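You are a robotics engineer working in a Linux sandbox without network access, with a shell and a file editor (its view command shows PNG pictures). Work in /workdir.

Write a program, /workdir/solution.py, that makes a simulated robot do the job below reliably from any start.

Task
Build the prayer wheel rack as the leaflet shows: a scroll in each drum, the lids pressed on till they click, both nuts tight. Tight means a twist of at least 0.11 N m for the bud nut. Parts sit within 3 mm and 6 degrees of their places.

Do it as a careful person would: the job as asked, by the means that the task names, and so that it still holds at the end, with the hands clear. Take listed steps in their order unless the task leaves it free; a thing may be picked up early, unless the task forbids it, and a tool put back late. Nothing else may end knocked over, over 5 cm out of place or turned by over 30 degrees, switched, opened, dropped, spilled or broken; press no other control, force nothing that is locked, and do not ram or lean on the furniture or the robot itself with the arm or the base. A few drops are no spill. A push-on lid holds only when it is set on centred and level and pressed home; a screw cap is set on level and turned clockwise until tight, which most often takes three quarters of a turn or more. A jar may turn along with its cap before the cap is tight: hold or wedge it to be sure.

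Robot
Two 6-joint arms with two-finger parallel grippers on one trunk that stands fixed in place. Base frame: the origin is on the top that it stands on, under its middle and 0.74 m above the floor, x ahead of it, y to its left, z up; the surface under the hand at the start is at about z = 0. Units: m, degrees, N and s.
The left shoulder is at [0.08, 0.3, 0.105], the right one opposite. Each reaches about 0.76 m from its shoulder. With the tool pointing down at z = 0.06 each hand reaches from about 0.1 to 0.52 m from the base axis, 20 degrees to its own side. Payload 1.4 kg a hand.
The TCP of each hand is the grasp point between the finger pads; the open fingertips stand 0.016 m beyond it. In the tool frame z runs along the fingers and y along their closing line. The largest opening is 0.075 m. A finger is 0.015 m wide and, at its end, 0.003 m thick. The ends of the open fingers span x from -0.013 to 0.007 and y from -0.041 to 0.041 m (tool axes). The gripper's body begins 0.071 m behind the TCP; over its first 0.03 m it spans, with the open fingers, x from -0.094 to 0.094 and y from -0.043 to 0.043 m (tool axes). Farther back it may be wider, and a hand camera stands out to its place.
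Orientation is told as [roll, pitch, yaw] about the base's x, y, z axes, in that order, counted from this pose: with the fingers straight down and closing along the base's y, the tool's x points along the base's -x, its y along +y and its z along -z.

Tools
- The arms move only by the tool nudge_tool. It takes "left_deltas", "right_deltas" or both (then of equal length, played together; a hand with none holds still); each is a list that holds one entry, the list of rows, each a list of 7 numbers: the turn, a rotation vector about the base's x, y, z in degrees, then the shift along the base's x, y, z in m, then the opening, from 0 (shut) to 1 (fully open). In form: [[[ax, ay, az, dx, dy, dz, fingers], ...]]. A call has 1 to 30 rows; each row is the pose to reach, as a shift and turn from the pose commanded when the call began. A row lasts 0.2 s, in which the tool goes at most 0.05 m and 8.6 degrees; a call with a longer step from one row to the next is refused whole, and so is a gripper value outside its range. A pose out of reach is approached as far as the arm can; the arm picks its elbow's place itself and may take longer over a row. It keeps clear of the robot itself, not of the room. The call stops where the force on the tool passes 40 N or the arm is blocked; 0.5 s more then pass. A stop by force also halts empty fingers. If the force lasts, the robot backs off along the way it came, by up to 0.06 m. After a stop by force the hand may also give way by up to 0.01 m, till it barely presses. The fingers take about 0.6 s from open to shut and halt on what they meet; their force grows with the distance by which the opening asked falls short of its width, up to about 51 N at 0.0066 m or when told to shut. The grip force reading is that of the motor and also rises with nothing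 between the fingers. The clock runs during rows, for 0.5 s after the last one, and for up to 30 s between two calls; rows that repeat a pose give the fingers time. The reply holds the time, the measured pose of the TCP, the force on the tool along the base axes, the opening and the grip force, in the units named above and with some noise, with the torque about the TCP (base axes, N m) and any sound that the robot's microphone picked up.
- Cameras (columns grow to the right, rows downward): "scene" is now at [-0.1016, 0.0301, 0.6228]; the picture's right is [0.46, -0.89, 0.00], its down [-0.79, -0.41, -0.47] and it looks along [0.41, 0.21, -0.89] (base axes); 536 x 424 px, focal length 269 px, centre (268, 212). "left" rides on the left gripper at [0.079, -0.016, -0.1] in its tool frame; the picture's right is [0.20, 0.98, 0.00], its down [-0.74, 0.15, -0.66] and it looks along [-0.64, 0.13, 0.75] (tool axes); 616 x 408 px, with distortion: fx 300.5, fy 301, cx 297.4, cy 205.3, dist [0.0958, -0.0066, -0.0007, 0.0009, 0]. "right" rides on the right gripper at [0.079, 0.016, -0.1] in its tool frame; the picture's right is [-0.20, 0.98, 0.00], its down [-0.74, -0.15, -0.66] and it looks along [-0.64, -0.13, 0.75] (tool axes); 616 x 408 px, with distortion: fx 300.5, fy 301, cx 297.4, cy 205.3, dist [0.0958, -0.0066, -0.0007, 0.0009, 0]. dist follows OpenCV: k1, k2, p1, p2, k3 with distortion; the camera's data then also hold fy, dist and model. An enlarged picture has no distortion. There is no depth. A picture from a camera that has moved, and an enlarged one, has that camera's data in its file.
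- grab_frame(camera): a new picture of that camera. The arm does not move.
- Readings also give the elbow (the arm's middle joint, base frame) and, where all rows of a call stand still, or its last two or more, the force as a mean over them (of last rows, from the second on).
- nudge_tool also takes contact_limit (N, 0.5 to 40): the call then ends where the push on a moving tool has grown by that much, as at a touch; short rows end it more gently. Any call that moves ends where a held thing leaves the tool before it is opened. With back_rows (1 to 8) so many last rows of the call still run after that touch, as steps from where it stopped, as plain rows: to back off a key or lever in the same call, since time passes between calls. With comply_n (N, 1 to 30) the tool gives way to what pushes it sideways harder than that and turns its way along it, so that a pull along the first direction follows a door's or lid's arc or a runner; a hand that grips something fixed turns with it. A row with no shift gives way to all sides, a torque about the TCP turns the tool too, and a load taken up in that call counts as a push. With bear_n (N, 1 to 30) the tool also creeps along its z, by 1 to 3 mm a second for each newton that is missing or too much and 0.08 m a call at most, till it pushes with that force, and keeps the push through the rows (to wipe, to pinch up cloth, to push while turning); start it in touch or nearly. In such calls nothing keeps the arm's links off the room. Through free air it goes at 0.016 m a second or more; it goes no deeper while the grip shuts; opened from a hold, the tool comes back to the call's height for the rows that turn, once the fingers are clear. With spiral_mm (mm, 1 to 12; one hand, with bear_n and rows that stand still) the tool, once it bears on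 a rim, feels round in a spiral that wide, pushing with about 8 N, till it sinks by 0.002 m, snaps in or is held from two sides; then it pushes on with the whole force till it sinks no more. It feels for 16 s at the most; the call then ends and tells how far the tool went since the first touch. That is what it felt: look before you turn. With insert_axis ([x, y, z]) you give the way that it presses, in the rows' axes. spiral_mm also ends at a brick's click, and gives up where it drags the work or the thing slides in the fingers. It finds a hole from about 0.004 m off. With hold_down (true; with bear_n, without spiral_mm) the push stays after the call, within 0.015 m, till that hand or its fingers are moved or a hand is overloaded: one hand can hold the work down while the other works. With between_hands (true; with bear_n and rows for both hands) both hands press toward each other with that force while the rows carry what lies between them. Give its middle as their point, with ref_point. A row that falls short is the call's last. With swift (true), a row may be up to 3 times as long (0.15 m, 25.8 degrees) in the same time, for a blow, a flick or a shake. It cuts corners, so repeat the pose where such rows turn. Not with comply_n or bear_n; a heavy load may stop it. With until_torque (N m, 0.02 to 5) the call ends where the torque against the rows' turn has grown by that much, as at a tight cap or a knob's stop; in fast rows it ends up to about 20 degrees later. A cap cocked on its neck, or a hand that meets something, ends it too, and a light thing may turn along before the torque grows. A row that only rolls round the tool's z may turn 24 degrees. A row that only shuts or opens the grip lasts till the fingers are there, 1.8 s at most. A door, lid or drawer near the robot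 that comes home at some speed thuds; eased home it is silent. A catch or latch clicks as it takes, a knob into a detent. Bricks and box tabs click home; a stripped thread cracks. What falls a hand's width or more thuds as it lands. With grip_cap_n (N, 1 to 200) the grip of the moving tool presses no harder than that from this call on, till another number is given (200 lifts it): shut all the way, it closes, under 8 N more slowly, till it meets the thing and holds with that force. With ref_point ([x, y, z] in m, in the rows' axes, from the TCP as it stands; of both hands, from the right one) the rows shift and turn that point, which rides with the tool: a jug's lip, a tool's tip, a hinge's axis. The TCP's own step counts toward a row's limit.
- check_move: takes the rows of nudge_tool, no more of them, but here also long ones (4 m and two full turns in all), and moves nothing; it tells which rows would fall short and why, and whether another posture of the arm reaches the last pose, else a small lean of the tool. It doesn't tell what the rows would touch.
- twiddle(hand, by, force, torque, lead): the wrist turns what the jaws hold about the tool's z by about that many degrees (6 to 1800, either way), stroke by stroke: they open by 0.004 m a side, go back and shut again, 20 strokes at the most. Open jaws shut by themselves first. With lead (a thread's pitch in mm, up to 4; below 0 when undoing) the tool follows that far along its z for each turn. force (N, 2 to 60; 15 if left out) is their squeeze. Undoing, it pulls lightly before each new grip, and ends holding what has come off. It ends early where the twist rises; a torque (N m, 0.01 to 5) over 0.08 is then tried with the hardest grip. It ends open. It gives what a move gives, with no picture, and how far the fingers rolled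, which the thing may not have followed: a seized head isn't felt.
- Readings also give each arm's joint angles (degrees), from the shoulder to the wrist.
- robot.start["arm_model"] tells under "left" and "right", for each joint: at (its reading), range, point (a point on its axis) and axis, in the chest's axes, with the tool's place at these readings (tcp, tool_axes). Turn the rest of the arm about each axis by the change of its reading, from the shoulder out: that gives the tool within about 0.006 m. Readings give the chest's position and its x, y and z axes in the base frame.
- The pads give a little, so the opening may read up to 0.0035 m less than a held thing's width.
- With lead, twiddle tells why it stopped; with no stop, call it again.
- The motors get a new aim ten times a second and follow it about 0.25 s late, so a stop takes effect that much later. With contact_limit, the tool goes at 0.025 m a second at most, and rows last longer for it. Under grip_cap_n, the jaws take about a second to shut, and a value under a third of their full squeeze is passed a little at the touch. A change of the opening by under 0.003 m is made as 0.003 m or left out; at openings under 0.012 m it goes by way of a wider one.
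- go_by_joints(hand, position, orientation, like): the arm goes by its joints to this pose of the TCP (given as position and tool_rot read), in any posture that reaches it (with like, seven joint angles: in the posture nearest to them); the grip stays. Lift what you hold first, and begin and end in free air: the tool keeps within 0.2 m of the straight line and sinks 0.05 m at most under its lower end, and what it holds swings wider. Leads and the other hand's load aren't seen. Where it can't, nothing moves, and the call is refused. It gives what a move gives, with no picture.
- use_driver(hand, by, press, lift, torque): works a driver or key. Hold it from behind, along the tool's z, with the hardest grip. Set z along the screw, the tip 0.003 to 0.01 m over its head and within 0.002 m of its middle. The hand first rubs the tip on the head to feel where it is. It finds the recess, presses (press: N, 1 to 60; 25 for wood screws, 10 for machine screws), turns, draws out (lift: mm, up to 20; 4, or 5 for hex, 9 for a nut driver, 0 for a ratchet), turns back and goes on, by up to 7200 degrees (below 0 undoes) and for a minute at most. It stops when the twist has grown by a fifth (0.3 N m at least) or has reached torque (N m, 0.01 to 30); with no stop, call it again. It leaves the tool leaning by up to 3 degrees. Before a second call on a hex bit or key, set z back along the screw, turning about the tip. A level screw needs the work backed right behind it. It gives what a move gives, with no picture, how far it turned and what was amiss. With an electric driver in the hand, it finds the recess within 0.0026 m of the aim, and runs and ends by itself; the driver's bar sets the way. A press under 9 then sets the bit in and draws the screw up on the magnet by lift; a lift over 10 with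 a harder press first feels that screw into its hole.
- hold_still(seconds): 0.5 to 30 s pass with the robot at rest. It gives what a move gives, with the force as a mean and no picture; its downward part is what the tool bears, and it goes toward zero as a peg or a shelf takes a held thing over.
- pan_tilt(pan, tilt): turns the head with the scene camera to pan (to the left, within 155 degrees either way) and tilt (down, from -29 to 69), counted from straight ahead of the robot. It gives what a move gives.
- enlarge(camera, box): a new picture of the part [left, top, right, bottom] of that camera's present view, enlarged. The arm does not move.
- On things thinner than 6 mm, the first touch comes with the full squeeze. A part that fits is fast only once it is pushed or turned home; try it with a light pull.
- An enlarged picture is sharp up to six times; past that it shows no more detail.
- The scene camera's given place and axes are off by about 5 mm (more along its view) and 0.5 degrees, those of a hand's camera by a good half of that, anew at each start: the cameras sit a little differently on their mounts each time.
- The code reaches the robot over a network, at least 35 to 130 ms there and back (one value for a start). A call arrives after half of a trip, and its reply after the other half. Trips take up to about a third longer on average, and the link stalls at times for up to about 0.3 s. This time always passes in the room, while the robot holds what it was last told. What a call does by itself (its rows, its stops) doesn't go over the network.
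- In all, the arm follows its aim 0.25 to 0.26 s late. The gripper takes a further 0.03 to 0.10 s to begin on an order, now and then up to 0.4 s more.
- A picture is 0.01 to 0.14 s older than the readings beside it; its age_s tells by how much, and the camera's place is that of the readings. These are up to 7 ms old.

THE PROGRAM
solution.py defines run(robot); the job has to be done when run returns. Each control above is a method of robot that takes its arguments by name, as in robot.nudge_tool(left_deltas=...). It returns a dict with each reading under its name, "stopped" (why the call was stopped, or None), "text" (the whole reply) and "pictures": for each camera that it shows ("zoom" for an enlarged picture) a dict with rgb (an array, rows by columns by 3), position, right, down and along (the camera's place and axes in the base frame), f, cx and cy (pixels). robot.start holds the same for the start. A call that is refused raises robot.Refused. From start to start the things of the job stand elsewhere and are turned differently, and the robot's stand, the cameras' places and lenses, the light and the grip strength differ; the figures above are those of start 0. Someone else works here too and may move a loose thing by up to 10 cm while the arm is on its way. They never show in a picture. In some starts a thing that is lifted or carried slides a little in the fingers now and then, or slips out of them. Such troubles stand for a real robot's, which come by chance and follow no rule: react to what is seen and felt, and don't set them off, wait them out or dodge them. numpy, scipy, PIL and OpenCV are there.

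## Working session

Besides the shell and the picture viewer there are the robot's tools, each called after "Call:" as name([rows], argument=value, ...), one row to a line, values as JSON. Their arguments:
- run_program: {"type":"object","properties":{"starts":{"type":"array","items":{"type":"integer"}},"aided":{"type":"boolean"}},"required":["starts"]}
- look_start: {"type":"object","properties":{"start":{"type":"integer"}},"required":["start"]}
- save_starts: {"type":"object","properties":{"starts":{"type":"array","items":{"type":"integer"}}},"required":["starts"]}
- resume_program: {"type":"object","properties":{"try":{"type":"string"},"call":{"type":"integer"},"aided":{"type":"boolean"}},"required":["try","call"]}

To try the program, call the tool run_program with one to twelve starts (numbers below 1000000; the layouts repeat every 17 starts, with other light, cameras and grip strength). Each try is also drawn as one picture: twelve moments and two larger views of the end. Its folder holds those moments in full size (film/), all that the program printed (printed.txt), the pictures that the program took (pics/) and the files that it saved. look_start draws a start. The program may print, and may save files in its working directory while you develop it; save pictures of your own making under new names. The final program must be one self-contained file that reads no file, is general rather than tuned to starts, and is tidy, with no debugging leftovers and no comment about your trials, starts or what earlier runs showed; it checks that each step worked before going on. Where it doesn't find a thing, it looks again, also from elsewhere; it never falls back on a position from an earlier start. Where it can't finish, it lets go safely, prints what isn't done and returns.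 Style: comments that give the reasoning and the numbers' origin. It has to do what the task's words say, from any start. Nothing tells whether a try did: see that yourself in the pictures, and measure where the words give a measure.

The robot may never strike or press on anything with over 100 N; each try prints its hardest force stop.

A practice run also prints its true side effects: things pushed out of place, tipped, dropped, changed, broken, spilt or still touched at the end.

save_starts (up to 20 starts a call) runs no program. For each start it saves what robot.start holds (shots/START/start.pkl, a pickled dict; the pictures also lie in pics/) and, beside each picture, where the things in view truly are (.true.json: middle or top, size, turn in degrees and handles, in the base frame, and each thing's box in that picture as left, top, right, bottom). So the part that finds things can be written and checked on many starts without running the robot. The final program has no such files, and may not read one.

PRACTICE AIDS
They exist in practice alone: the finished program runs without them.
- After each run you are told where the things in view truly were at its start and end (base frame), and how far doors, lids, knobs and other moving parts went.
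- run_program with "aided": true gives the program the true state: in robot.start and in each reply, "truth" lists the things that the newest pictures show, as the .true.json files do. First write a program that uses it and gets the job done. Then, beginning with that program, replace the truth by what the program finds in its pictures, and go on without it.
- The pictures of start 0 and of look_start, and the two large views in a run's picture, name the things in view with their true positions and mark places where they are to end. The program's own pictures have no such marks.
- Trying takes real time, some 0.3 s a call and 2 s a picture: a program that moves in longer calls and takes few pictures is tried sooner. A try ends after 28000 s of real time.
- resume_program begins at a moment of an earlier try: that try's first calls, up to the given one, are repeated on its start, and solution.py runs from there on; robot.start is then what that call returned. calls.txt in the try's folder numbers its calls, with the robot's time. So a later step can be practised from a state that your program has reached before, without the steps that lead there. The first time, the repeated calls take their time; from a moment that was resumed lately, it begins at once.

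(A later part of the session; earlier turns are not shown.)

```bash
cd /workdir; cat src/f_plan.py | tail -n +261
```

```text
                       for arm in rig.arms]) for place in places]
    direct = np.array([[(take + give).min() for give in gives] for take in takes])
    relayed = np.array([[take.min() + (give + liking).min() + RELAY for give in gives] for take in takes])
    costs = np.minimum(np.minimum(direct, relayed), 99)
    count = min(costs.shape)
    pairs = min((list(zip(p, s)) for p in itertools.combinations(range(len(parts)), count)
                 for s in itertools.permutations(range(len(places)), count)), key=lambda pairs: sum(costs[p] for p in pairs))
    i, j = min(pairs, key=lambda pair: costs[pair])
    part = parts[i]
    options = [(takes[i] + gives[j], facings[i], part, None)]
    for spot in free_spots(rig, part) if relayed[i, j] < direct[i, j] else ():
        there = hold_costs(rig, part, spot)[0]
        options.append((takes[i] + there + (there + gives[j]).min() + RELAY, facings[i], part, spot))
    options += clearings(rig, part, takes[i].min(), lambda: hold_costs(rig, part, part.pose())[0].min())
    log("choose", part.name, places[j], "take %.2f give %.2f" % (takes[i].min(), gives[j].min()))  #DEV
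    return places[j], *cheapest(rig, options)


def outcome(kind, tilts):
    """For a fallen part that is let go at these tilts: the rest that it comes to, and a cost for
    how far it has to topple for that."""
    period = 180 if kind.name in EITHER_WAY_UP else 360
    tilts, rests = np.abs((tilts + period / 2) % period - period / 2)[..., None], np.array((0,) + kind.rests)
    costs = np.where((rests > 0) == (tilts > kind.rights), np.abs(tilts - rests) / 20, np.inf)
    return rests[costs.argmin(-1)], costs.min(-1)


def landings(rig, arm, part, poses):
    """For tool poses at which a part that is being turned touches the table: how much higher it has
    to be let go for the tilted hand to stay clear, and what that costs."""
    balls = hand_balls(arm.hand, OPEN)
    balls = balls[balls[:, 3] > 5 * MM]
    drops = np.maximum(6 * MM - (apply(poses, balls[:, :3])[..., 2] - balls[:, 3]).min(-1), 0)
    raised = poses + drops[..., None, None] * (shift(z=1) - np.eye(4))
    return drops, table_costs(rig, arm, part.kind, raised, part) + (drops / 0.02) ** 2


def prospects(rig, part, spots):
    """What it still costs to get a fallen part upright: once it is let go (by its tilt, the spot and
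    its heading), and while it is held (by the arm and the fingers' slant to the part's axis). The
    hand swings through 90 degrees at best, and only with the part lying at a favourable heading."""
    kind, half = part.kind, len(YAWS) // 2
    ends = np.array([spot @ shift(z=max(kind.waist, 0.011)) @ pointing(YAWS, SWINGS[:, None]) @ shift(*-kind.pad)
                     for spot in spots])
    drops, costs = np.swapaxes([landings(rig, arm, part, ends) for arm in rig.arms], 0, 1)  # by arm, spot, swing, yaw
    rests, topple = outcome(kind, SLANTS)
    after = np.tile(np.where(rests == 0, topple, np.inf)[:, None, None], (1, len(spots), len(YAWS)))

    def held(slants):
        tilts = np.round((slants[:, None] - SWINGS + 180) / 6).astype(int) % len(SLANTS)
        return (costs.min((1, 3))[:, None] + after.min((1, 2))[tilts]).min(2)

    for rest in kind.rests:  # each builds on those that are nearer upright
        along, against = (np.where(drops > 0, np.inf, costs + held(SWINGS + side * rest)[:, None, :, None]).min((0, 2))
                          for side in (1, -1))
        left = RELAY + np.minimum(along, np.roll(against, half, 1))
        for k in np.flatnonzero(rests == rest):
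            after[k] = topple[k] + (np.roll(left, half * (SLANTS[k] < 0), 1) if rest < 180 else left.min(1)[:, None])
    return after, held(SLANTS)


def choose_turn(rig, part):
    """How to take a part that has fallen over, so that a swing of the hand about the fingers' closing
    line brings it nearest to upright: (arm, part, hold, facing, spots). A neighbour may have to go first."""
    kind, spots = part.kind, free_spots(rig, part)[:5]
    holds = shift(z=kind.waist) @ pointing(0, SLANTS) @ shift(*-kind.pad)
    facings = turn(2, (0, 180) if part.tilt % 180 else YAWS)
    poses = part.pose() @ facings @ holds[:, None]

    def takes():
        costs, downward = np.full((2,) + poses.shape[:2], np.inf), poses[..., 2, 2] < -0.6
        costs[:, downward] = [table_costs(rig, arm, kind, poses[downward], part) for arm in rig.arms]
        return costs

    take = takes()
    aside = clearings(rig, part, take.min(), lambda: takes().min())
    if aside:
        *move, spot = cheapest(rig, aside)
        return *move, [spot]
    total = take + prospects(rig, part, spots)[1][..., None]
    a, g, h = np.unravel_index(total.argmin(), total.shape)
    log("TURN", part.name, part.middle(), part.tilt, rig.arms[a].hand, "cost %.2f take %.2f" % (total.min(), take[a, g, h]), "slant", SLANTS[g], "facing", h)  #DEV
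    if not np.isfinite(total.min()):
        raise Setback(f"no arm can get at the {part.name} that has fallen over")
    return rig.arms[a], part, holds[g], facings[h], spots


def choose_hold(rig, part):
    """The arm, the hold and the facing with which to grip a part where it sits on the stand."""
    holds, liking = grasps(part.kind)
    poses = part.pose() @ headings(part.kind) @ holds[:, None]
    costs = np.array([seat_costs(rig, arm, part.kind, poses, part)[0] + liking[:, None] for arm in rig.arms])
    if not np.isfinite(costs.min()):
        raise Setback(f"no arm can get at the {part.name}")
    a, g, h = np.unravel_index(costs.argmin(), costs.shape)
    return rig.arms[a], holds[g], headings(part.kind)[h]


def choose_stroke(rig, nut):
    """The arm, the hold and the clockwise run of facings with which to turn a nut on its stud."""
    yaws, options = -np.arange(0, 360, 7.5), []
    for arm, (hold, liking) in itertools.product(rig.arms, zip(*grasps(nut.kind))):
        Q, cost = pose_cost(arm, nut.pose() @ turn(2, yaws) @ hold)
        fine = np.isfinite(cost)
        cost[fine] += liking + tightness(room(rig, arm, Q[fine], open_width(nut.kind), skip=nut))
        for count in (25, 21, 17, 13, 9, 6):
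            mean = np.mean([np.roll(cost, -k) for k in range(count)], 0)
            options.append((mean.min() + 25 / count, arm, hold, yaws[mean.argmin()] + yaws[:count]))
    cost, *choice = min(options, key=lambda option: option[0])
    log("STROKE", choice[0].hand, "cost %.2f" % cost, choice[2][[0, -1]], "tilt %.0f" % np.degrees(np.arccos(-choice[1][2, 2])))  #DEV
    if not np.isfinite(cost):
        raise Setback("no arm can turn the nut")
    return choice


def tucked(arm, base, reach=0.23):
    """A posture drawn in toward the arm's base, the fingertips well above the stand and the jars."""
    place = shift(*base_of(arm.hand)[:2]) @ turn(2, base) @ shift(reach, 0, 0.21)
    return inverse(arm.hand, place @ pointing(0, 22))


def travel(rig, arm, goal, alone=False):
    """Go to a posture by the way that best combines shortness and clearance. The ways tried first
    lead up and in from both ends; if none of them is clear, their corners are varied at random."""
    if room_in_joints(goal) < 0:
        raise Setback("a pose is out of reach")
    if not alone:
        park(rig, rig.other(arm), arm.balls(goal, every=10))
    arm.regain_track()
    load, width, escapes, rated = burden(arm), max(arm.width, arm.opening * OPEN), [], []
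    for q in (arm.q, goal):
        T = forward(arm.hand, arm.true(q))
        high, home = arm.posture(lifted(arm, T, max(0.19 - T[2, 3], 0.02))), tucked(arm, q[0])
        escapes.append([[], [home]] + [[high], [high, home]] * bool(room_in_joints(high) > 2))
    ways = [out + back[::-1] + [goal] for out in escapes[0] for back in escapes[1]]
    ends = room(rig, arm, np.array([arm.q, goal]), width, load, present=True)
    for _ in range(5):
        for way in ways:
            path = arm.spaced(way, 0.025, 10, arm.q)
            clear = room(rig, arm, path, width, load, present=True)
            cost = 0.04 * len(path) + np.exp(-np.maximum(clear, -0.03) / 0.012).sum() + 30 * (clear.min() < 0)
            rated.append((cost, clear.min(), way, path))
        rated.sort(key=lambda entry: entry[0])
        for cost, least, way, path in [entry for entry in rated if entry[1] > min(*ends, 0.006) - 0.003][:3]:
            probe = path[np.linspace(0, len(path) - 1, min(len(path), 30)).astype(int)]
            log("travel", arm.hand, "try", _, "rows", len(path), "room %.3f" % least, ends, goal)  #DEV
            if least > min(ends[0], 0) - 0.004 and arm.reachable(probe) == len(probe):
                return arm.swing(way)
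        ways = [[np.clip(q + rig.chance.normal(size=6) * 15, LIMITS[0] + 8, LIMITS[1] - 8)
                 for q in way[:-1] or [(arm.q + goal) / 2]] + [goal] for _, _, way, _ in rated[:4] * 5]
    raise Setback(f"no clear way for the {arm.hand} arm")


def park(rig, arm, clear_of=None):
    """Draw an arm in and turn it outward, as far as what stands beside the table allows. Its elbow
    then leans back, so it stays farther out where the other arm (given as balls) needs that room."""
    Q = np.array([tucked(arm, outward * SIDE[arm.hand], reach) for reach in (0.23, 0.36) for outward in (60, 45, 30, 15, 0)])
    there = np.abs(Q - arm.q).max(1) < 3
    merit = np.minimum(room(rig, arm, Q, OPEN, burden(arm), present=True), 0.03) + 2 * MM * there
    if clear_of is not None:
        merit += 0.5 * np.minimum(apart(arm.balls(Q, every=10), clear_of), 0.07)
    if not there[merit.argmax()]:
        travel(rig, arm, Q[merit.argmax()], alone=True)


def outlooks(rig, arm, point, distances, margin):
    """Postures from which the hand's camera sees a point above the fingers in its picture."""
    aims = [apply(arm.lens, d * unit(np.array([0, -0.3, 1]))) for d in distances]
    poses = np.array([shift(*point) @ pointing(YAWS, tilt) @ shift(*-aim)
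                      for tilt in range(-30, 50, 10) for aim in aims]).reshape(-1, 4, 4)
    Q = arm.posture(poses)
    Q = Q[(room_in_joints(Q) > 5) & (np.abs(Q[:, 4]) < 45) & (np.abs(Q[:, 0]) < 110)]
    clear = room(rig, arm, Q, OPEN)
    return Q[clear > np.clip(0.75 * clear.max(initial=0), 0.02, margin)]


def vantage(rig, point, distances, merit):
    """An arm and a posture from which a point is in plain sight; merit rates an array of camera poses."""
    options = []
    for arm in rig.arms:
        Q = outlooks(rig, arm, point, distances, 0.04) if not arm.load else []
        if len(Q):
            cost = 0.1 * posture_cost(Q) + 0.2 * blindness(rig, arm, Q, np.tile(point, (len(Q), 1)), None)
            cost += 0.15 * (point[1] * SIDE[arm.hand] < 0) - merit(forward(arm.hand, arm.true(Q)) @ arm.lens)
            options.append((cost.min(), arm, Q[cost.argmin()]))
    if not options:
        raise Setback("no hand can look there")
    return min(options, key=lambda option: option[0])[1:]


def coverage(cameras, points):
    """How well each camera pose shows each point: above the fingers, and steeply, as less is then hidden."""
    x, y, depth = np.moveaxis(apply(inv(cameras), points), -1, 0)
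    shown = (np.abs(x) < 0.9 * depth) & (np.abs(y / depth + 0.3) < 0.3) & (depth < 0.6)
    return shown * unit(cameras[..., None, :3, 3] - points)[..., 2] ** 2
```

```bash
cd /workdir; cat src/g_skills.py
```

```text
# ---------------------------------------------------------------------------------------------
# Handling. Every move near a part ends with a picture and is corrected from it.
# ---------------------------------------------------------------------------------------------

def examine(rig, view, thing, *doubts):
    """Find a thing in a view. A small part's distance shows only in its size, so it is enlarged."""
    if not rig.observe(view, thing, *doubts):
        return False
    if thing.name in ROUND:
        rig.observe(rig.closer(view, thing.middle(), 0.042 if thing.name == "drum" else 0.03), thing)
    return True


def look(rig, arm, thing=None):
    """Find the arm's load, and a thing on the table, in one picture of the hand's camera."""
    view = rig.picture(arm)
    if arm.load and not examine(rig, view, arm.load, *IN_HAND):
        raise Setback(f"the {arm.load.name} isn't seen in the fingers")
    if thing:
        planned = thing.pose()
        if not examine(rig, view, thing, *ON_TABLE):
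            if thing in rig.loose():
                rig.lose(thing)
            raise Setback(f"the {thing.name} isn't seen where it was")
        if norm((thing.pose() - planned)[:3, 3]) > 0.015:  # more than the plan's margins allow for
            raise Setback(f"the {thing.name} isn't where the move was planned")
    return view


def inspect(rig, part):
    """See from three sides which way up a part is, for from one side several rests can look alike."""
    def novelty(cameras):  # best from other sides than before, and from about half way up
        rays = unit(cameras[:, :3, 3] - part.middle())
        return -np.max([rays @ ray for ray in sights] + [0.5 * np.abs(rays[:, 2] - 0.7)], 0)

    def support(match):
        def alike(spot, tilt):
            cosine = spot[:3, 0] @ match[2][:3, 0] if tilt % 180 else 1
            return tilt == match[3] and (abs(cosine) if part.name in EITHER_WAY_UP else cosine) > 0.85

        return sum(max([0] + [m[0] - 1 for m in ballot if alike(*m[2:])]) for ballot in ballots) + 0.05 * (not match[3])

    sights, ballots = [], []
    for _ in range(3):
        arm, posture = vantage(rig, part.middle(), (0.17, 0.22, 0.3), novelty)
        travel(rig, arm, posture)
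        view = rig.closer(rig.picture(arm), part.middle(), 0.06)
        sights.append(unit(view.camera()[:3, 3] - part.middle()))
        ballots.append(rig.rests_seen(view, part))
    best = max(itertools.chain(*ballots), key=lambda match: support(match) + 0.01 * match[0], default=None)
    log("INSPECT", part.name, part.middle(), "was", part.tilt, np.array(sights), sorted({(round(float(support(m)), 2), m[3], int(round(heading(m[2][:3, 0]), -1))) for m in itertools.chain(*ballots)}, reverse=True)[:7])  #DEV
    if not best or support(best) < 0.25:
        rig.lose(part)
        raise Setback(f"the {part.name} isn't made out from close by")
    part.put(None, settled(best[2]), on_table(6, 8 if best[3] % 180 else 0.1), best[3])
    part.doubtful = False
    rig.observe(view, part)
    # What stopped a rolling part, and is wider than a jar, is the leaflet's front.
    if rig.clutter[norm(GRID - part.middle(), axis=-1) < 0.14].min() < -0.075:
        rig.fronts.append(part.middle())


def align(rig, arm, thing, goal, point, degrees, mm, slack=0.2):
    """Look and correct till the tool is at goal() within these limits, judged at one of its points.
    With each try the limits grow by the share slack, for a stretched arm can't be set so finely."""
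    for attempt in range(6):
        look(rig, arm, thing)
        off = norm(miss(arm.pose(), goal(), point) / np.sqrt(np.diag(spread(degrees, mm))))
        log("align", thing.name, attempt, "off %.2f" % off, miss(arm.pose(), goal(), point) * np.r_[[57.3] * 3, [1000] * 3])  #DEV
        if off < 1 + slack * attempt:
            return
        arm.settle(goal())
    raise Setback(f"the {arm.hand} hand doesn't come to rest at the {thing.name}")


def rise(arm, height):
    """Lift the hand straight up; it leans only from where the wrist can't go on without."""
    arm.follow(arm.posture(lifted(arm, arm.pose(), np.linspace(0, height, int(height / 0.015) + 2)[1:])), learn=0)


def check_grip(arm, kind):
    """The pads give by up to 3.5 mm; outside of that the fingers hold something else, or nothing."""
    if not -4.5 * MM < arm.width - kind.width < 2 * MM:
        raise Setback(f"the fingers read {arm.width / MM:.1f} mm on a {kind.name}")


def reach_for(rig, arm, part, goal):
    """Bring the open fingers round a part; goal(height) is the tool's pose that far above the hold."""
    kind, arm.aim = part.kind, goal()
    arm.opening = open_width(kind) / OPEN
    travel(rig, arm, arm.posture(lifted(arm, goal(), 0.06)))
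    look(rig, arm, part)
    top = carried(part.pose(), part_balls(part.name))[:, 2:].sum(1).max()
    above = top + 0.007 - tip_height(goal())  # the fingertips just clear the part
    lean = inv(goal(above)) @ lifted(arm, goal(), above)
    arm.line(goal(above) @ lean)
    align(rig, arm, part, lambda: goal(above) @ lean, kind.pad, 3, (4, 4, 5))
    arm.line(goal(), 0.008)
    align(rig, arm, part, goal, kind.pad, 2, (2.2, 2.2, 2))


def grip(rig, arm, part, hold, facing):
    kind = part.kind
    reach_for(rig, arm, part, lambda height=0.0: shift(z=height) @ part.pose() @ facing @ hold)
    # The pads centre the part and square it to themselves; its other offsets stay as they were.
    offset = gap(inv(hold), inv(arm.pose()) @ part.pose() @ facing) * [0, 1, 0, 1, 0, 1]
    arm.set_fingers(0, kind.grip)
    log("grip", kind.name, arm.width)  #DEV
    check_grip(arm, kind)
    part.put(arm, inv(hold) @ step(offset), spread((0.7, 1.2, 0.5), (1.2, 0.5, 1.2)), part.tilt)
    arm.load = part


def take(rig, arm, part, hold, facing):
    grip(rig, arm, part, hold, facing)
    rise(arm, 0.06)
    check_grip(arm, part.kind)
    look(rig, arm)
    log("held", part.name, gap(inv(hold), part.local()) * np.r_[[57.3] * 3, [1000] * 3])  #DEV


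def let_go(arm, *where):
    """Open a little and note where the load now is, as for Thing.put."""
    part, width, arm.load = arm.load, arm.load.kind.width, None
    part.put(*where)
    arm.set_fingers(width + 0.007)


def set_down(rig, arm, spots):
    """Put the load on the handiest of these free spots. One that had fallen over is turned as far
    toward upright as the hand can go, or else laid so that it suits the next swing best."""
    part, grasped = arm.load, inv(arm.load.local())
    downward = (turn(1, SLANTS) @ grasped)[:, 2, 2] < -0.45
    tilts = SLANTS[downward] if part.tilt else [0]
    flats = np.reshape([spot @ headings(part.kind) for spot in spots], (-1, 1, 4, 4))
    poses = flats @ np.array([lying(part.name, tilt) for tilt in tilts])
    if part.tilt:
        rests, (drops, costs) = outcome(part.kind, tilts)[0], landings(rig, arm, part, poses @ grasped)
        costs += prospects(rig, part, spots)[0][downward].reshape(len(tilts), -1).T
        poses[..., 2, 3] += drops
    else:
        rests, costs = tilts, table_costs(rig, arm, part.kind, shift(z=2 * MM) @ poses @ grasped)
    if not np.isfinite(costs).any():
        raise Setback(f"the {part.name} can't be set down as it is held")
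    i, j = np.unravel_index(costs.argmin(), costs.shape)

    def goal(height):
        return shift(z=height) @ poses[i, j] @ inv(part.local())

    arm.aim = goal(0)
    travel(rig, arm, arm.posture(lifted(arm, goal(0), 0.06)))
    check_grip(arm, part.kind)
    view = rig.picture(arm)
    examine(rig, view, part, *IN_HAND)  # if it isn't made out, the table will show where it is
    for landmark in rig.loose() + [rig.stand]:  # they tell how high the hand truly is here
        if rig.in_sight(view, landmark):
            rig.observe(view, landmark)
    arm.line(goal(0.012))
    arm.line(goal(-3 * MM), 0.005, learn=0)
    off = (part.pose() - poses[i, j])[:3, 3]
    log("set down", part.name, part.middle(), "off", off / MM, "tilt", tilts[j], "rest", rests[j], "cost %.2f" % costs[i, j])  #DEV
    if off[2] > 8 * MM:
        raise Setback(f"the {part.name} doesn't get down to the table")
    spot = shift(*off[:2]) @ flats[i, 0] @ turn(2, 180 * (tilts[j] < 0))
    part.doubtful = bool(part.tilt)
    let_go(arm, None, spot, on_table(8, 5) if part.tilt else on_table(2, 1), rests[j])
    rise(arm, 0.06)
    if not part.doubtful:
        look(rig, arm, part)


def gauge(rig, arm, place, facing):
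    """Stand the held nut on the rail for a moment. That tells its distance from the camera, which
    pictures alone give only to some 3 mm: too little to tell the stud's top from its thread."""
    nut = arm.load

    def spot():  # midway between the stud and the next hole
        return seat_of(rig, nut.kind, 0.8 * place) @ facing

    arm.line(shift(z=0.008) @ spot() @ inv(nut.local()))
    look(rig, arm, rig.stand)
    arm.line(shift(z=-0.005) @ spot() @ inv(nut.local()), 0.004, learn=0)
    look(rig, arm, rig.stand)
    log("gauge", gap(spot(), nut.pose()) * np.r_[[57.3] * 3, [1000] * 3]); truth_error(rig, arm, nut)  #DEV
    if abs(gap(spot(), nut.pose())[5]) > 4.5 * MM:
        raise Setback("the nut didn't come to stand on the rail")
    rig.belief.impose(lambda: inv(spot()) @ nut.pose(), np.r_[rig.stand.slots(), nut.slots()], np.eye(4),
                      spread((1, 1, 90), (100, 100, 0.2)))
    log("gauged", gap(spot(), nut.pose()) * np.r_[[57.3] * 3, [1000] * 3], rig.belief.x[nut.bias]); truth_error(rig, arm, nut)  #DEV
    rise(arm, 0.018)


def thread(rig, arm, place, facing):
    """Bring the load's hole over the tip of its spindle or stud, and a little way down on it."""
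    part, kind = arm.load, arm.load.kind
    tip = kind.tip - kind.seat

    def goal(height, offset=np.eye(4)):
        return shift(z=height) @ seat_of(rig, kind, place) @ facing @ offset @ inv(part.local())

    arm.aim = goal(0)
    travel(rig, arm, arm.posture(lifted(arm, goal(tip + 0.008), 0.016)))
    check_grip(arm, kind)
    look(rig, arm, rig.stand)
    if kind.name == "nut":
        gauge(rig, arm, place, facing)
    push, enough = (6 * MM, NUT_ENTERS / 2 * MM) if kind.name == "nut" else (9 * MM, 3.5 * MM)
    # A hole catches the pointed tip within 2.4 mm or more. The camera looks along the part's x and
    # is least sure of that, so after a miss the aim is shifted that way first.
    for x, y in ((0, 0), (2, 0), (-2, 0), (0, 2), (0, -2), (4, 0), (-4, 0)):
        offset = shift(x * MM, y * MM)
        arm.settle(goal(tip + 0.005, offset))
        align(rig, arm, rig.stand, lambda: goal(tip + 0.005, offset), part.local()[:3, 3],
              (1.5, 1.5, 0.4) if kind.name == "rail" else (1.5, 1.5, 10), (0.9, 0.9, 3), slack=0.4)
        truth_error(rig, arm, part); checkpoint(rig, "hover " + kind.name)  #DEV
        arm.line(goal(tip - push, offset), 0.004, learn=0)
        check_grip(arm, kind)
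        rig.belief.loosen(rig.stand.slot, on_table(0.5, 0.2))
        look(rig, arm, rig.stand)
        error = gap(seat_of(rig, kind, place) @ shift(z=tip) @ facing, part.pose())
        log("threaded", kind.name, x, y, error * np.r_[[57.3] * 3, [1000] * 3]); truth_error(rig, arm, part)  #DEV
        if norm(error[3:5]) < 6 * MM and error[5] < -enough:  # too near to have gone down beside the tip
            part.place = place
            return
        arm.line(goal(tip + 0.008, offset), learn=0)
        look(rig, arm, rig.stand)
    raise Setback(f"the {kind.name} didn't go onto the tip")


def height_left(rig, part):
    """How far above its seat a part on the stand is."""
    return (part.pose() - seat_of(rig, part.kind, part.place))[2, 3]


def press_home(rig, arm):
    """Press the lid down, harder and harder, till it clicks."""
    rest, knob = arm.command, apply(arm.load.local(), 0.02 * UP)
    for force in PRESSES:
        if not rig.clicked:
            arm.send([rest + arm.bearing(arm.q, knob, force)] * 3)
            log("press", force, arm.force, rig.clicked)  #DEV
    arm.send([rest] * 2)


def leave(rig, arm):
    """Let go of a part on its spindle or stud, and see that it lies where it should."""
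    part, kind = arm.load, arm.load.kind
    facing = turn(2, heading((inv(rig.stand.pose()) @ part.pose())[:3, 0]))
    let_go(arm, rig.stand, shift(part.place * MM, 0, kind.rest) @ facing, spread((0.5, 0.5, 0.1), (0.4, 0.4, 1)))
    rig.belief.loosen(rig.stand.slot, on_table(0.7, 0.3))
    view = rig.picture(arm)
    rig.observe(view, rig.stand)
    seen = examine(rig, view, part, 0.0, spread((2, 2, 0.1), (1, 1, 10)))
    log("SEATED", kind.name, part.place, seen, part.local()[:3, 3] / MM); truth_error(rig, arm, part)  #DEV
    # The drum's rim, 8 mm above the scroll's top, can pass for it.
    if part.local()[2, 3] - kind.rest > (12 if kind.name == "scroll" else 3) * MM:
        raise Setback(f"the {kind.name} sticks above its seat")
    if kind.name == "lid" and not rig.clicked:
        raise Setback("the lid didn't click")
    if kind.name != "nut":
        rig.finish(part)


def seat(rig, arm, drop=0.0):
    """Lower a threaded part to that far above its seat, and leave it. The spindle guides it now,
    and knows better than the camera where it belongs, so the hand just goes straight down."""
    part, kind = arm.load, arm.load.kind
    arm.line(shift(z=drop + kind.rest - kind.seat - height_left(rig, part)) @ arm.pose(), 0.01, learn=0)
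    checkpoint(rig, "lowered " + kind.name)  #DEV
    if kind.name == "lid":
        press_home(rig, arm)
    leave(rig, arm)
    rise(arm, max(kind.tip - kind.seat - drop, kind.height) - kind.low + 0.025)


def put_on(rig, arm, places):
    """Put the load on the handiest of these places of the stand."""
    part, kind = arm.load, arm.load.kind
    poses = np.array([seat_of(rig, kind, place) @ headings(kind) for place in places]) @ inv(part.local())
    costs, drops = seat_costs(rig, arm, kind, poses)
    if not np.isfinite(costs.min()):
        raise Setback(f"the {kind.name} can't be put on as it is held")
    i, j = np.unravel_index(costs.argmin(), costs.shape)
    log("put_on", kind.name, places[i], "facing", j, "drop", drops[i, j], "cost %.2f" % costs.min())  #DEV
    thread(rig, arm, places[i], headings(kind)[j])
    seat(rig, arm, drops[i, j])


def reseat(rig, part):
    """Take a part anew where it was left on its spindle, and push it the rest of the way."""
    arm, hold, facing = choose_hold(rig, part)
    grip(rig, arm, part, hold, facing)
    seat(rig, arm)


def tighten(rig, nut):
    """Screw a nut down stroke by stroke, turning the tilted hand about the stud, till it is tight."""
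    arm, hold, arc = choose_stroke(rig, nut)
    kind = nut.kind

    def goal(height=0.0, yaw=arc[0]):
        return shift(z=height) @ nut.pose() @ turn(2, yaw) @ hold

    def twist(yaws, height=-2 * MM, **options):
        """Turn through these facings, pressing down lightly, and read the torque about the stud."""
        arm.follow(arm.posture(goal(height, np.array(yaws))), learn=0, **options)
        value = (arm.torque + np.cross((arm.pose() - nut.pose())[:3, 3], arm.force))[2]
        log("twist", "%.0f %.3f" % (arc[0] - yaws[-1], value), "width %.1f" % (arm.width / MM))  #DEV
        return value

    reach_for(rig, arm, nut, goal)
    free = [twist([yaw], 0) for yaw in arc[1:5]][1:]  # what the joints' friction alone reads
    arm.follow(arm.posture(goal(0, arc[4::-1])))
    for _ in range(int(TURNS * 360 / (arc[0] - arc[-1]))):
        checkpoint(rig, "stroke")  #DEV
        align(rig, arm, rig.stand, goal, kind.pad, 3, (2.2, 2.2, 2.5))
        examine(rig, rig.picture(arm), nut, spread(0.1, (0.05, 0.05, 0.5)))
        log("stroke", "height %.1f" % (height_left(rig, nut) / MM), "idle %.3f" % np.median(free)); truth_error(rig, arm, nut, True)  #DEV
        # Each stroke begins as a short trial with a firm grip, under which the fingers slip only
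        # at 0.3 N m or more. If the nut is free, the rest is turned with a grip that slips at a
        # quarter of that, so that the loose stand isn't dragged round when the nut meets the rail.
        arm.set_fingers(0, 35)
        check_grip(arm, kind)
        idle, yaw = np.median(free), arc[2]
        extra = [twist(arc[1:3]) - idle]
        while extra[-1] > TIGHT / 2.5 and sorted([0] + extra)[-2] < TIGHT and len(extra) < 7:
            yaw -= 3
            extra.append(twist([yaw]) - idle)
        tight = sorted([0] + extra)[-2] >= TIGHT  # twice, for one reading may be a stray one
        if not tight:
            free += [idle + extra[-1]] * bool(extra[-1] < TIGHT / 2.5)
            twist(np.r_[yaw, arc[arc < yaw]], grip_cap_n=8)
        arm.set_fingers(kind.width + 0.012)
        if tight:
            break
        arm.follow(arm.posture(goal(0, arc[::-1])), learn=0)
    else:
        raise Setback("the nut doesn't get tight")
    look(rig, arm, rig.stand)
    log("TIGHT", np.array(extra), "height %.1f" % (height_left(rig, nut) / MM)); truth_error(rig, arm, nut, True)  #DEV
    if height_left(rig, nut) > 2.5 * MM:
        raise Setback("the nut sticks above the rail")
    rig.finish(nut)
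    rise(arm, 0.05)
```

```bash
cd /workdir; cat src/h_job.py; cat dev/hooks.py; cat dev/t76.py
```

```text
# ---------------------------------------------------------------------------------------------
# The job
# ---------------------------------------------------------------------------------------------

PATIENCE = 24  # moves spent on one part after which the job is given up


def glance(rig, arm):
    """Take in what a hand's camera sees from where it is."""
    view = rig.picture(arm)
    for thing in [rig.stand] + rig.loose():
        if rig.in_sight(view, thing) and norm((thing.pose() - view.camera())[:3, 3]) < 0.6:
            rig.observe(view, thing)
    rig.scan(view)
    rig.note_table(view)


def explore(rig, names, glances):
    """As long as parts are missing, look with the hands' cameras where the table wasn't seen bare."""
    def near(points, reach):
        return np.exp(-(np.min([norm((GRID - point)[..., :2], axis=-1) for point in points], 0) / reach) ** 2)

    for arm in rig.arms:
        if any(map(rig.missing, names)) and not arm.load:
            glance(rig, arm)
    # Parts stand within some 0.2 m of one another, and one that fell is most likely close by.
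    # Most of what looks like clutter is clutter, but a part may stand hidden behind it.
    worth = near([thing.middle() for thing in rig.things], 0.18)
    worth += sum(8 * near([point], 0.12) for name, point in rig.lost.items() if rig.missing(name))
    worth *= (from_bases(GRID) < 0.78) * (0.15 + (rig.clutter > 0)) * (norm(GRID, axis=-1) > 0.05)
    for shape, pose in [(foot, np.eye(4)) for foot in FEET] + [(t.shapes[0], t.pose()) for t in rig.things]:
        worth[shape.distance(apply(inv(pose), GRID)) < 0.015] = 0
    for _ in range(glances):
        if not any(map(rig.missing, names)):
            break
        unseen = cv2.GaussianBlur(worth * ~rig.searched, (0, 0), 2)
        cells = np.unravel_index(np.argsort(-unseen, None)[:400], unseen.shape)
        point = GRID[cells][0]
        worth *= 1 - 0.9 * near([point], 0.06)
        log("explore", point, unseen.max(), [n for n in names if rig.missing(n)])  #DEV
        with contextlib.suppress(Setback):
            arm, posture = vantage(rig, point + 0.01 * UP, (0.22, 0.3, 0.42, 0.56),
                                   lambda cameras: coverage(cameras, GRID[cells]) @ unseen[cells] / unseen[cells].sum())
            travel(rig, arm, posture)
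            worth[cells] *= 1 - 0.6 * (coverage(arm.pose() @ arm.lens, GRID[cells]) > 0)
            glance(rig, arm)


def look_on_stand(rig, kind):
    """A part that fell over its spindle or stud, and isn't on the table, may have dropped onto it."""
    for place in rig.open_places(kind.name) if kind.name in rig.lost else ():
        part = Thing(rig.belief, kind.name, np.eye(4), on_table(1))
        part.put(rig.stand, shift(place * MM, 0, kind.rest), spread((1, 1, 0.1), (0.5, 0.5, 2)))
        if rig.missing(kind.name) and norm((part.middle() - rig.lost[kind.name])[:2]) < 0.03:
            top = apply(part.pose(), (kind.height + 0.02) * UP)
            arm, posture = vantage(rig, top, (0.22, 0.3), lambda cameras: coverage(cameras, top[None])[:, 0])
            travel(rig, arm, posture)
            view = look(rig, arm, rig.stand)
            if rig.observe(rig.closer(view, part.middle(), part.size), part):
                part.place = place
                rig.things.append(part)
                if kind.name not in ("lid", "nut") and height_left(rig, part) < 3 * MM:
                    rig.finish(part)


def calibrate(rig, arm):
    """Learn an arm's errors by looking at the stand from three postures, at first from well clear."""
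    visited = []
    for margin in (0.07, 0.05, 0.04):
        Q = outlooks(rig, arm, rig.stand.middle(), (0.26, 0.33, 0.42, 0.52), margin)
        if len(Q):
            novelty = np.min([norm(Q - q, axis=1) for q in visited], 0) if visited else -norm(Q - tucked(arm, 0), axis=1)
            visited.append(Q[np.argmax(np.minimum(novelty, 70) - 0.1 * norm(Q - arm.q, axis=1))])
            with contextlib.suppress(Setback):
                travel(rig, arm, visited[-1])
                rig.observe(rig.picture(arm), rig.stand, *ON_TABLE)
            report(rig, arm)  #DEV


def prepare(rig):
    """Draw the arms in, out of the scene camera's way, and find the things."""
    for arm in rig.arms:
        rig.observe_fingers(rig.picture(arm))
        start = arm.pose()
        arm.swing([arm.posture(lifted(arm, shift(*-0.08 * (start[:3, 3] - base_of(arm.hand))) @ start, 0.05)),
                   tucked(arm, arm.q[0])])
    for outward in (60, 0, 30):
        if not rig.stand:
            for arm in rig.arms:
                arm.swing([tucked(arm, outward * SIDE[arm.hand])])
            rig.survey()
    if not rig.stand:
        raise Setback("the stand wasn't found")
    for arm in rig.arms:
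        calibrate(rig, arm)
        if any(map(rig.missing, KINDS)):  # with the arm over here, what it hid comes into view
            view = rig.overview(60 * SIDE[arm.hand])
            rig.scan(view)
            rig.note_table(view)
        with contextlib.suppress(Setback):
            park(rig, arm)
    explore(rig, KINDS, 4)


def advance(rig, kind, setbacks):
    """Do the next thing that brings a part of this kind nearer to being fast in its place."""
    places = rig.open_places(kind.name)
    holder = next((arm for arm in rig.arms if arm.load), None)
    doubtful = [part for part in rig.loose(kind.name) if part.doubtful]
    fallen = [part for part in rig.loose(kind.name) if part.tilt]
    if holder and setbacks % 2 and holder.load.kind is kind:
        put_on(rig, holder, places)
    elif holder:  # a second try didn't help, so the part is taken anew
        set_down(rig, holder, free_spots(rig, holder.load))
    elif rig.seated(kind.name):
        (tighten if kind.name == "nut" else reseat)(rig, rig.seated(kind.name)[0])
    elif doubtful:
        inspect(rig, doubtful[0])
    elif fallen:
        arm, *how, spots = choose_turn(rig, fallen[0])
        take(rig, arm, *how)
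        set_down(rig, arm, spots)
    elif rig.loose(kind.name):
        place, arm, *how, spot = choose(rig, rig.loose(kind.name), places)
        take(rig, arm, *how)
        if spot is None:
            put_on(rig, arm, [place])
        else:
            set_down(rig, arm, [spot])
    else:
        raise Setback(f"no {kind.name} is to be found")


def back_off(rig, arm):
    """Lift a hand clear of whatever it was at. It keeps its load, unless that is on the stand."""
    if arm.aim is not None:
        arm.shunned, arm.aim = arm.shunned + [arm.aim], None
    if arm.load and arm.load.place is not None:
        with contextlib.suppress(Setback):  # if it isn't home, it stays on the list
            leave(rig, arm)
    if arm.load:
        try:
            check_grip(arm, arm.load.kind)
        except Setback:
            rig.lose(arm.load, fell=True)
            arm.load = None
    if not arm.load and arm.opening == 0:
        arm.set_fingers(arm.width + 0.012)
    low = carried(arm.pose(), hand_balls(arm.hand, arm.width))[:, 2].min()
    low = min(low, *carried(arm.pose(), burden(arm))[:, 2]) if arm.load else low
    if low < 0.15:  # the stand with its nuts is that high
        rise(arm, 0.16 - low)
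        arm.lose_track()
    park(rig, arm)


def recover(rig, kind):
    """Clear the hands out of the way and look at everything again."""
    for arm in rig.arms:
        back_off(rig, arm)
    rig.searched[:] = False
    rig.survey()
    explore(rig, [kind.name], 3)
    look_on_stand(rig, kind)
    explore(rig, [kind.name], 5)


def build(rig):
    """Put the parts on kind by kind. Whatever goes wrong, the answer is to back off and look again."""
    for kind in KINDS.values():
        while rig.open_places(kind.name):
            done, setbacks, troubled = len(rig.done), 0, False
            for _ in range(PATIENCE):
                try:
                    if troubled:
                        recover(rig, kind)
                    troubled = False
                    checkpoint(rig, kind.name)  #DEV
                    if len(rig.done) == done:
                        advance(rig, kind, setbacks)
                except (Setback, ValueError, IndexError) as trouble:
                    log("SETBACK", trouble, "" if isinstance(trouble, Setback) else crash())  #DEV
                    print(f"{kind.name}: {trouble}")
                    setbacks, troubled = setbacks + 1, True
                if len(rig.done) > done and not troubled:
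                    break
            else:
                return


def stow(rig):
    """Leave both hands empty and clear of the work."""
    for arm in rig.arms:
        for _ in range(3):
            with contextlib.suppress(Setback):
                back_off(rig, arm)
            if arm.load:
                with contextlib.suppress(Setback):
                    set_down(rig, arm, free_spots(rig, arm.load))
            elif tip_height(arm.pose()) > 0.17:
                break


def run(robot):
    rig = Rig(robot)
    try:
        prepare(rig)
    except Setback as trouble:
        log("SETBACK", trouble)  #DEV
        print(f"at the start: {trouble}")
    report(rig)  #DEV
    if rig.stand:
        build(rig)
        stow(rig)
    undone = [f"{len(rig.open_places(name))} x {name}" for name in KINDS if rig.open_places(name)]
    print("Not done: " + ", ".join(undone) if undone else "The rack is built.")
    log("FINISHED", undone, "real %.0f cpu %.0f" % (_time.time() - DEV.t0, _time.process_time()))  #DEV
import pickle as _pk, os as _os, time as _time
np.set_printoptions(linewidth=250,precision=3,suppress=True)
class DEV: keep=True; f=None; calls=0; clock=0; truth=[]; n=0; pic=0; t0=_time.time(); quiet=False; rig=None; ft=[]; cmds=[]
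def log(*a):
    if DEV.quiet: return
    if DEV.f is None: DEV.f=open('log.txt','w')
    print('%4d %6.1f'%(DEV.calls,DEV.clock),*[np.array2string(x,precision=4 if np.abs(x).max()<1 and x.shape==(3,) else 2,separator=' ',max_line_width=300) if isinstance(x,np.ndarray) and x.size else x for x in a],file=DEV.f,flush=True)
def crash():
    import traceback; return 'CRASH '+traceback.format_exc().replace('\n',' | ')[-900:]
def count_call(name,reply):
    DEV.calls+=1; DEV.clock=reply.get('clock',DEV.clock)
    if reply.get('truth'): DEV.truth=reply['truth']
    t=reply['text']
    if name=='nudge_tool' and DEV.rig:
        for a in DEV.rig.arms: DEV.ft.append((DEV.calls,a.hand,reply[a.hand+'_joint angles'],reply.get(a.hand+'_mean force'),reply[a.hand+'_ft_force'],reply[a.hand+'_torque'],a.load is not None))
    if reply.get('stopped') or 'leant' in t or name not in('nudge_tool','grab_frame','enlarge','pan_tilt','check_move') or 'sound' in t.lower() or 'hear' in t.lower() or 'microphone' in t.lower(): log('TEXT',name,' | '.join(l for l in t.split('\n') if not l.startswith(('left_','right_','chest','clock','head pan')))[:700])
NAMES={'stand':'wheel stand','bush':'bearing bush','drum':'wheel drum','scroll':'paper scroll','lid':'drum lid','rail':'top rail','nut':'bud nut'}
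def report(rig,arm=None):
    x=rig.belief.x
    if arm: s=x[arm.slot]; log("calib",arm.hand,"zero",s[:6],"sag",s[6:10],"offset",s[10:13]*1000,"play",s[13:19],"drift",s[19:]*1000); return
    for t in rig.things: log('thing',t.name,t.pose()[:3,3],round(float(heading(t.pose()[:3,0])),1),type(t.carrier).__name__)
    im=np.dstack([np.maximum(rig.bare*120,(rig.walls<0)*255),rig.bare*120,rig.covered*120+(rig.clutter<0)*130]).astype(np.uint8)
    for t in rig.things: cv2.circle(im,tuple(int(v) for v in (t.pose()[1::-1,3]-GRID[0,0,1::-1])/CELL),2,(0,255,0),-1)
    cv2.imwrite('map.png',cv2.resize(im[::-1,::-1],None,fx=3,fy=3,interpolation=0))
def shape_name(s): return ([k for k in SHAPES if SHAPES[k][0] is s[0]]+[None])[0]
def show_fit(view,shapes,prior,T,others,cov,after,share,count,good):
    name=shape_name(shapes) or 'fingers'; d=gap(prior,T)
    log('fit',name,view.arm.hand if view.arm else 'scene','OK' if good else 'BAD','share %.2f n %d maha %.1f'%(share,count,d@inv(cov)@d),'d',d*np.r_[[57.3]*3,[1000]*3],'sd',np.sqrt(np.diag(after))[3:]*1000,'f %d swell %.2f'%(view.f[0],fit.last['swell']))
    if name=='fingers' and good or DEV.quiet: return
    if not hasattr(view,'im'): view.im=cv2.resize(cv2.cvtColor(view.picture['rgb'],cv2.COLOR_RGB2BGR),None,fx=1.5,fy=1.5,interpolation=cv2.INTER_CUBIC); view.no=DEV.calls; cv2.putText(view.im,str(view.no),(5,20),0,0.7,(255,255,0),2)
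    P,M,C=outline(shapes,T,others); uv,n,g,ok=in_pixels(view,T,P,M)
    for p in uv[ok]: cv2.circle(view.im,tuple(int(x) for x in np.round(((p+.5)*1.5-.5)*8)),6,(0,255,0) if good else (255,0,255),-1,cv2.LINE_AA,3)
    _os.makedirs('fits',exist_ok=True); cv2.imwrite('fits/%04d.jpg'%view.no,view.im)
    if view.arm:
        DEV.n+=1; pic=dict(view.picture); pic['rgb']=cv2.imencode('.png',pic['rgb'])[1] if not good or DEV.keep else None
        if pic['rgb'] is not None: pic['done']=list(DEV.rig.done) if DEV.rig else []; _pk.dump((pic,name,prior,T,cov,[(p,shape_name(s) or view.arm.width) for p,s in others],share,good),open('fits/%04d_%s_%d.pkl'%(view.no,name,DEV.n),'wb'))

def dump_rig(rig):
    th=rig.things; ref=lambda c: None if c is None else ('arm',rig.arms.index(c)) if isinstance(c,Arm) else ('thing',th.index(c))
    skip=('rig','belief','robot','arms','things','stand','shapes','kind','carrier','load')
    own=lambda o:{k:v for k,v in vars(o).items() if k not in skip}
    return dict(calls=DEV.calls,rig=own(rig),belief=vars(rig.belief),stand=ref(rig.stand),arms=[(own(a),ref(a.load)) for a in rig.arms],things=[(own(t),ref(t.carrier)) for t in th])
def load_rig(robot,d):
    rig=Rig.__new__(Rig); rig.clicked=False; rig.chance=np.random.default_rng(0); rig.done=[]; rig.lost={}; rig.fronts=[]; rig.casts=dict(scene=0,left=0,right=0); rig.pale,rig.printed=np.zeros((2,)+GRID.shape[:2],bool); rig.walls=np.full(GRID.shape[:2],0.5,np.float32); vars(rig).update(d['rig']); rig.robot=robot; rig.belief=Belief(); vars(rig.belief).update(d['belief'])
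    rig.arms=[Arm.__new__(Arm) for _ in d['arms']]; rig.things=[Thing.__new__(Thing) for _ in d['things']]
    get=lambda r: None if r is None else (rig.arms if r[0]=='arm' else rig.things)[r[1]]
    for a,(v,l) in zip(rig.arms,d['arms']): a.aim=None; a.shunned=[]; vars(a).update(v); a.rig=rig; a.belief=rig.belief; a.load=get(l)
    for t,(v,c) in zip(rig.things,d['things']): t.tilt=0; t.rest=np.eye(4); t.doubtful=False; vars(t).update(v); t.belief=rig.belief; t.shapes=SHAPES[t.name]; t.kind=(TIPPED if t.tilt else KINDS).get(t.name); t.carrier=get(c); t.bias=t.bias if hasattr(t,'bias') else rig.belief.add(np.diag([0.035,0.035,0.015])**2*({'nut':1}.get(t.name,0.01))**2)
    rig.stand=get(d['stand']); [rig.finish(t) for t in list(rig.things) if getattr(t,'fast',0)]; rig.stand.shapes=assembly(rig.done); DEV.calls=d['calls']; DEV.rig=rig; [a.take(robot.start) for a in rig.arms if robot and 'left_position' in robot.start]; return rig
def checkpoint(rig,tag):
    DEV.rig=rig
    if DEV.quiet: return
    _os.makedirs('ck',exist_ok=True); import gzip
    with gzip.open('ck/%d.pkl.gz'%DEV.calls,'wb',compresslevel=1) as f: _pk.dump(dump_rig(rig),f)
    log('CHECKPOINT',tag,'real %.0f'%(_time.time()-DEV.t0)); _pk.dump((DEV.ft,DEV.cmds),open('ft.pkl','wb'))
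def resume(robot,path):
    import gzip
    return load_rig(robot,_pk.load(gzip.open('/workdir/runs/'+path)))
def truth_error(rig,arm,part,more=False):
    T=[t for t in DEV.truth if t['name']==NAMES[part.name]]; S=[t for t in DEV.truth if t['name']=='wheel stand']
    if not T or not S: return
    c=apply(part.pose(),part.kind.height/2*UP); t=min(T,key=lambda t:norm(t['centre']-c))
    e=(c-apply(rig.stand.pose(),0.06585*UP))-(np.array(t['centre'])-S[0]['centre'])
    cam=(arm.pose()@arm.lens)[:3,3]; v=unit(c-cam); l=unit(np.cross(UP,v)); u=np.cross(v,l)
    log('ERR',part.name,'view %.1f lat %.1f up %.1f dist %.0f | z %.1f'%(e@v/MM,e@l/MM,e@u/MM,norm(c-cam)/MM,e[2]/MM),'true',np.array(t['centre'])/MM,{k:v for k,v in t.items() if k not in('name','centre','size','box')} if more else '','stand',S[0]['centre'],S[0].get('yaw',''))
def keep_view(rig,view,part):
    if DEV.quiet: return
    _os.makedirs('insp',exist_ok=True); pic=dict(view.picture); pic['rgb']=cv2.imencode('.png',pic['rgb'])[1]
    T=[t for t in DEV.truth if t['name']==NAMES[part.name]]
    _pk.dump((pic,rig.arms.index(view.arm),dump_rig(rig),part.name,part.middle(),T),open('insp/%04d.pkl'%DEV.calls,'wb'))
from lib import *
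import gzip
DEV.quiet=True
runs=[os.path.basename(r) for r in sorted(glob.glob('/workdir/runs/02[578]_*'))]; ims=[]
for run in runs:
    cks=sorted(int(os.path.basename(f).split('.')[0]) for f in glob.glob(f'/workdir/runs/{run}/ck/*'))
    rig=load_ck(run,cks[0]); N=pic_names(run); cast=colour_cast(load_pic(run,'000_scene'))
    for k in('bare','covered','pale','printed'): getattr(rig,k)[:]=False
    for a in rig.arms: a.q=tucked(a,60*SIDE[a.hand]); a.width=OPEN
    for c in [c for c in sorted(N) if 'scene' in N[c]][:3]:
        pic=load_pic(run,N[c]); rig.casts['scene']=cast; rig.call=lambda *a,**k: dict(pictures=dict(scene=pic)); rig.note_table(rig.picture())
    im=np.dstack([np.maximum(rig.bare*120,(rig.walls<0)*255),rig.bare*120,rig.covered*120+(rig.clutter<0)*130]).astype(np.uint8)
    ft=pickle.load(open(f'/workdir/runs/{run}/ft.pkl','rb'))[0]; out=[]
    for a in rig.arms:
        side=SIDE[a.hand]; J=np.array([f[2] for f in ft if f[1]==a.hand]); C=[f[0] for f in ft if f[1]==a.hand]
        Q=np.c_[-side*J[:,0],J[:,1],J[:,3],J[:,4],side*(J[:,5]-90),side*J[:,6]]; B=a.balls(Q,every=3)
        d=(sample(rig.walls,(B[...,1::-1]-GRID[0,0,1::-1])/CELL)-B[...,3]); k=d.min(1).argmin(); out.append('%s %.3f call %d ball %d at %s'%(a.hand,d.min(),C[k],d[k].argmin(),B[k,d[k].argmin(),:3].round(2)))
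        if run.endswith('168') and side>0: print(sorted({(C[i],round(float(d[i].min()),3)) for i in np.flatnonzero(d.min(1)<0.02)}))
    print(run[-3:],out)
    im=cv2.resize(im[::-1,::-1],None,fx=2,fy=2,interpolation=0); cv2.putText(im,run[-3:],(3,14),0,0.5,(0,255,0),2); ims.append(im)
sheet(ims,4)
```

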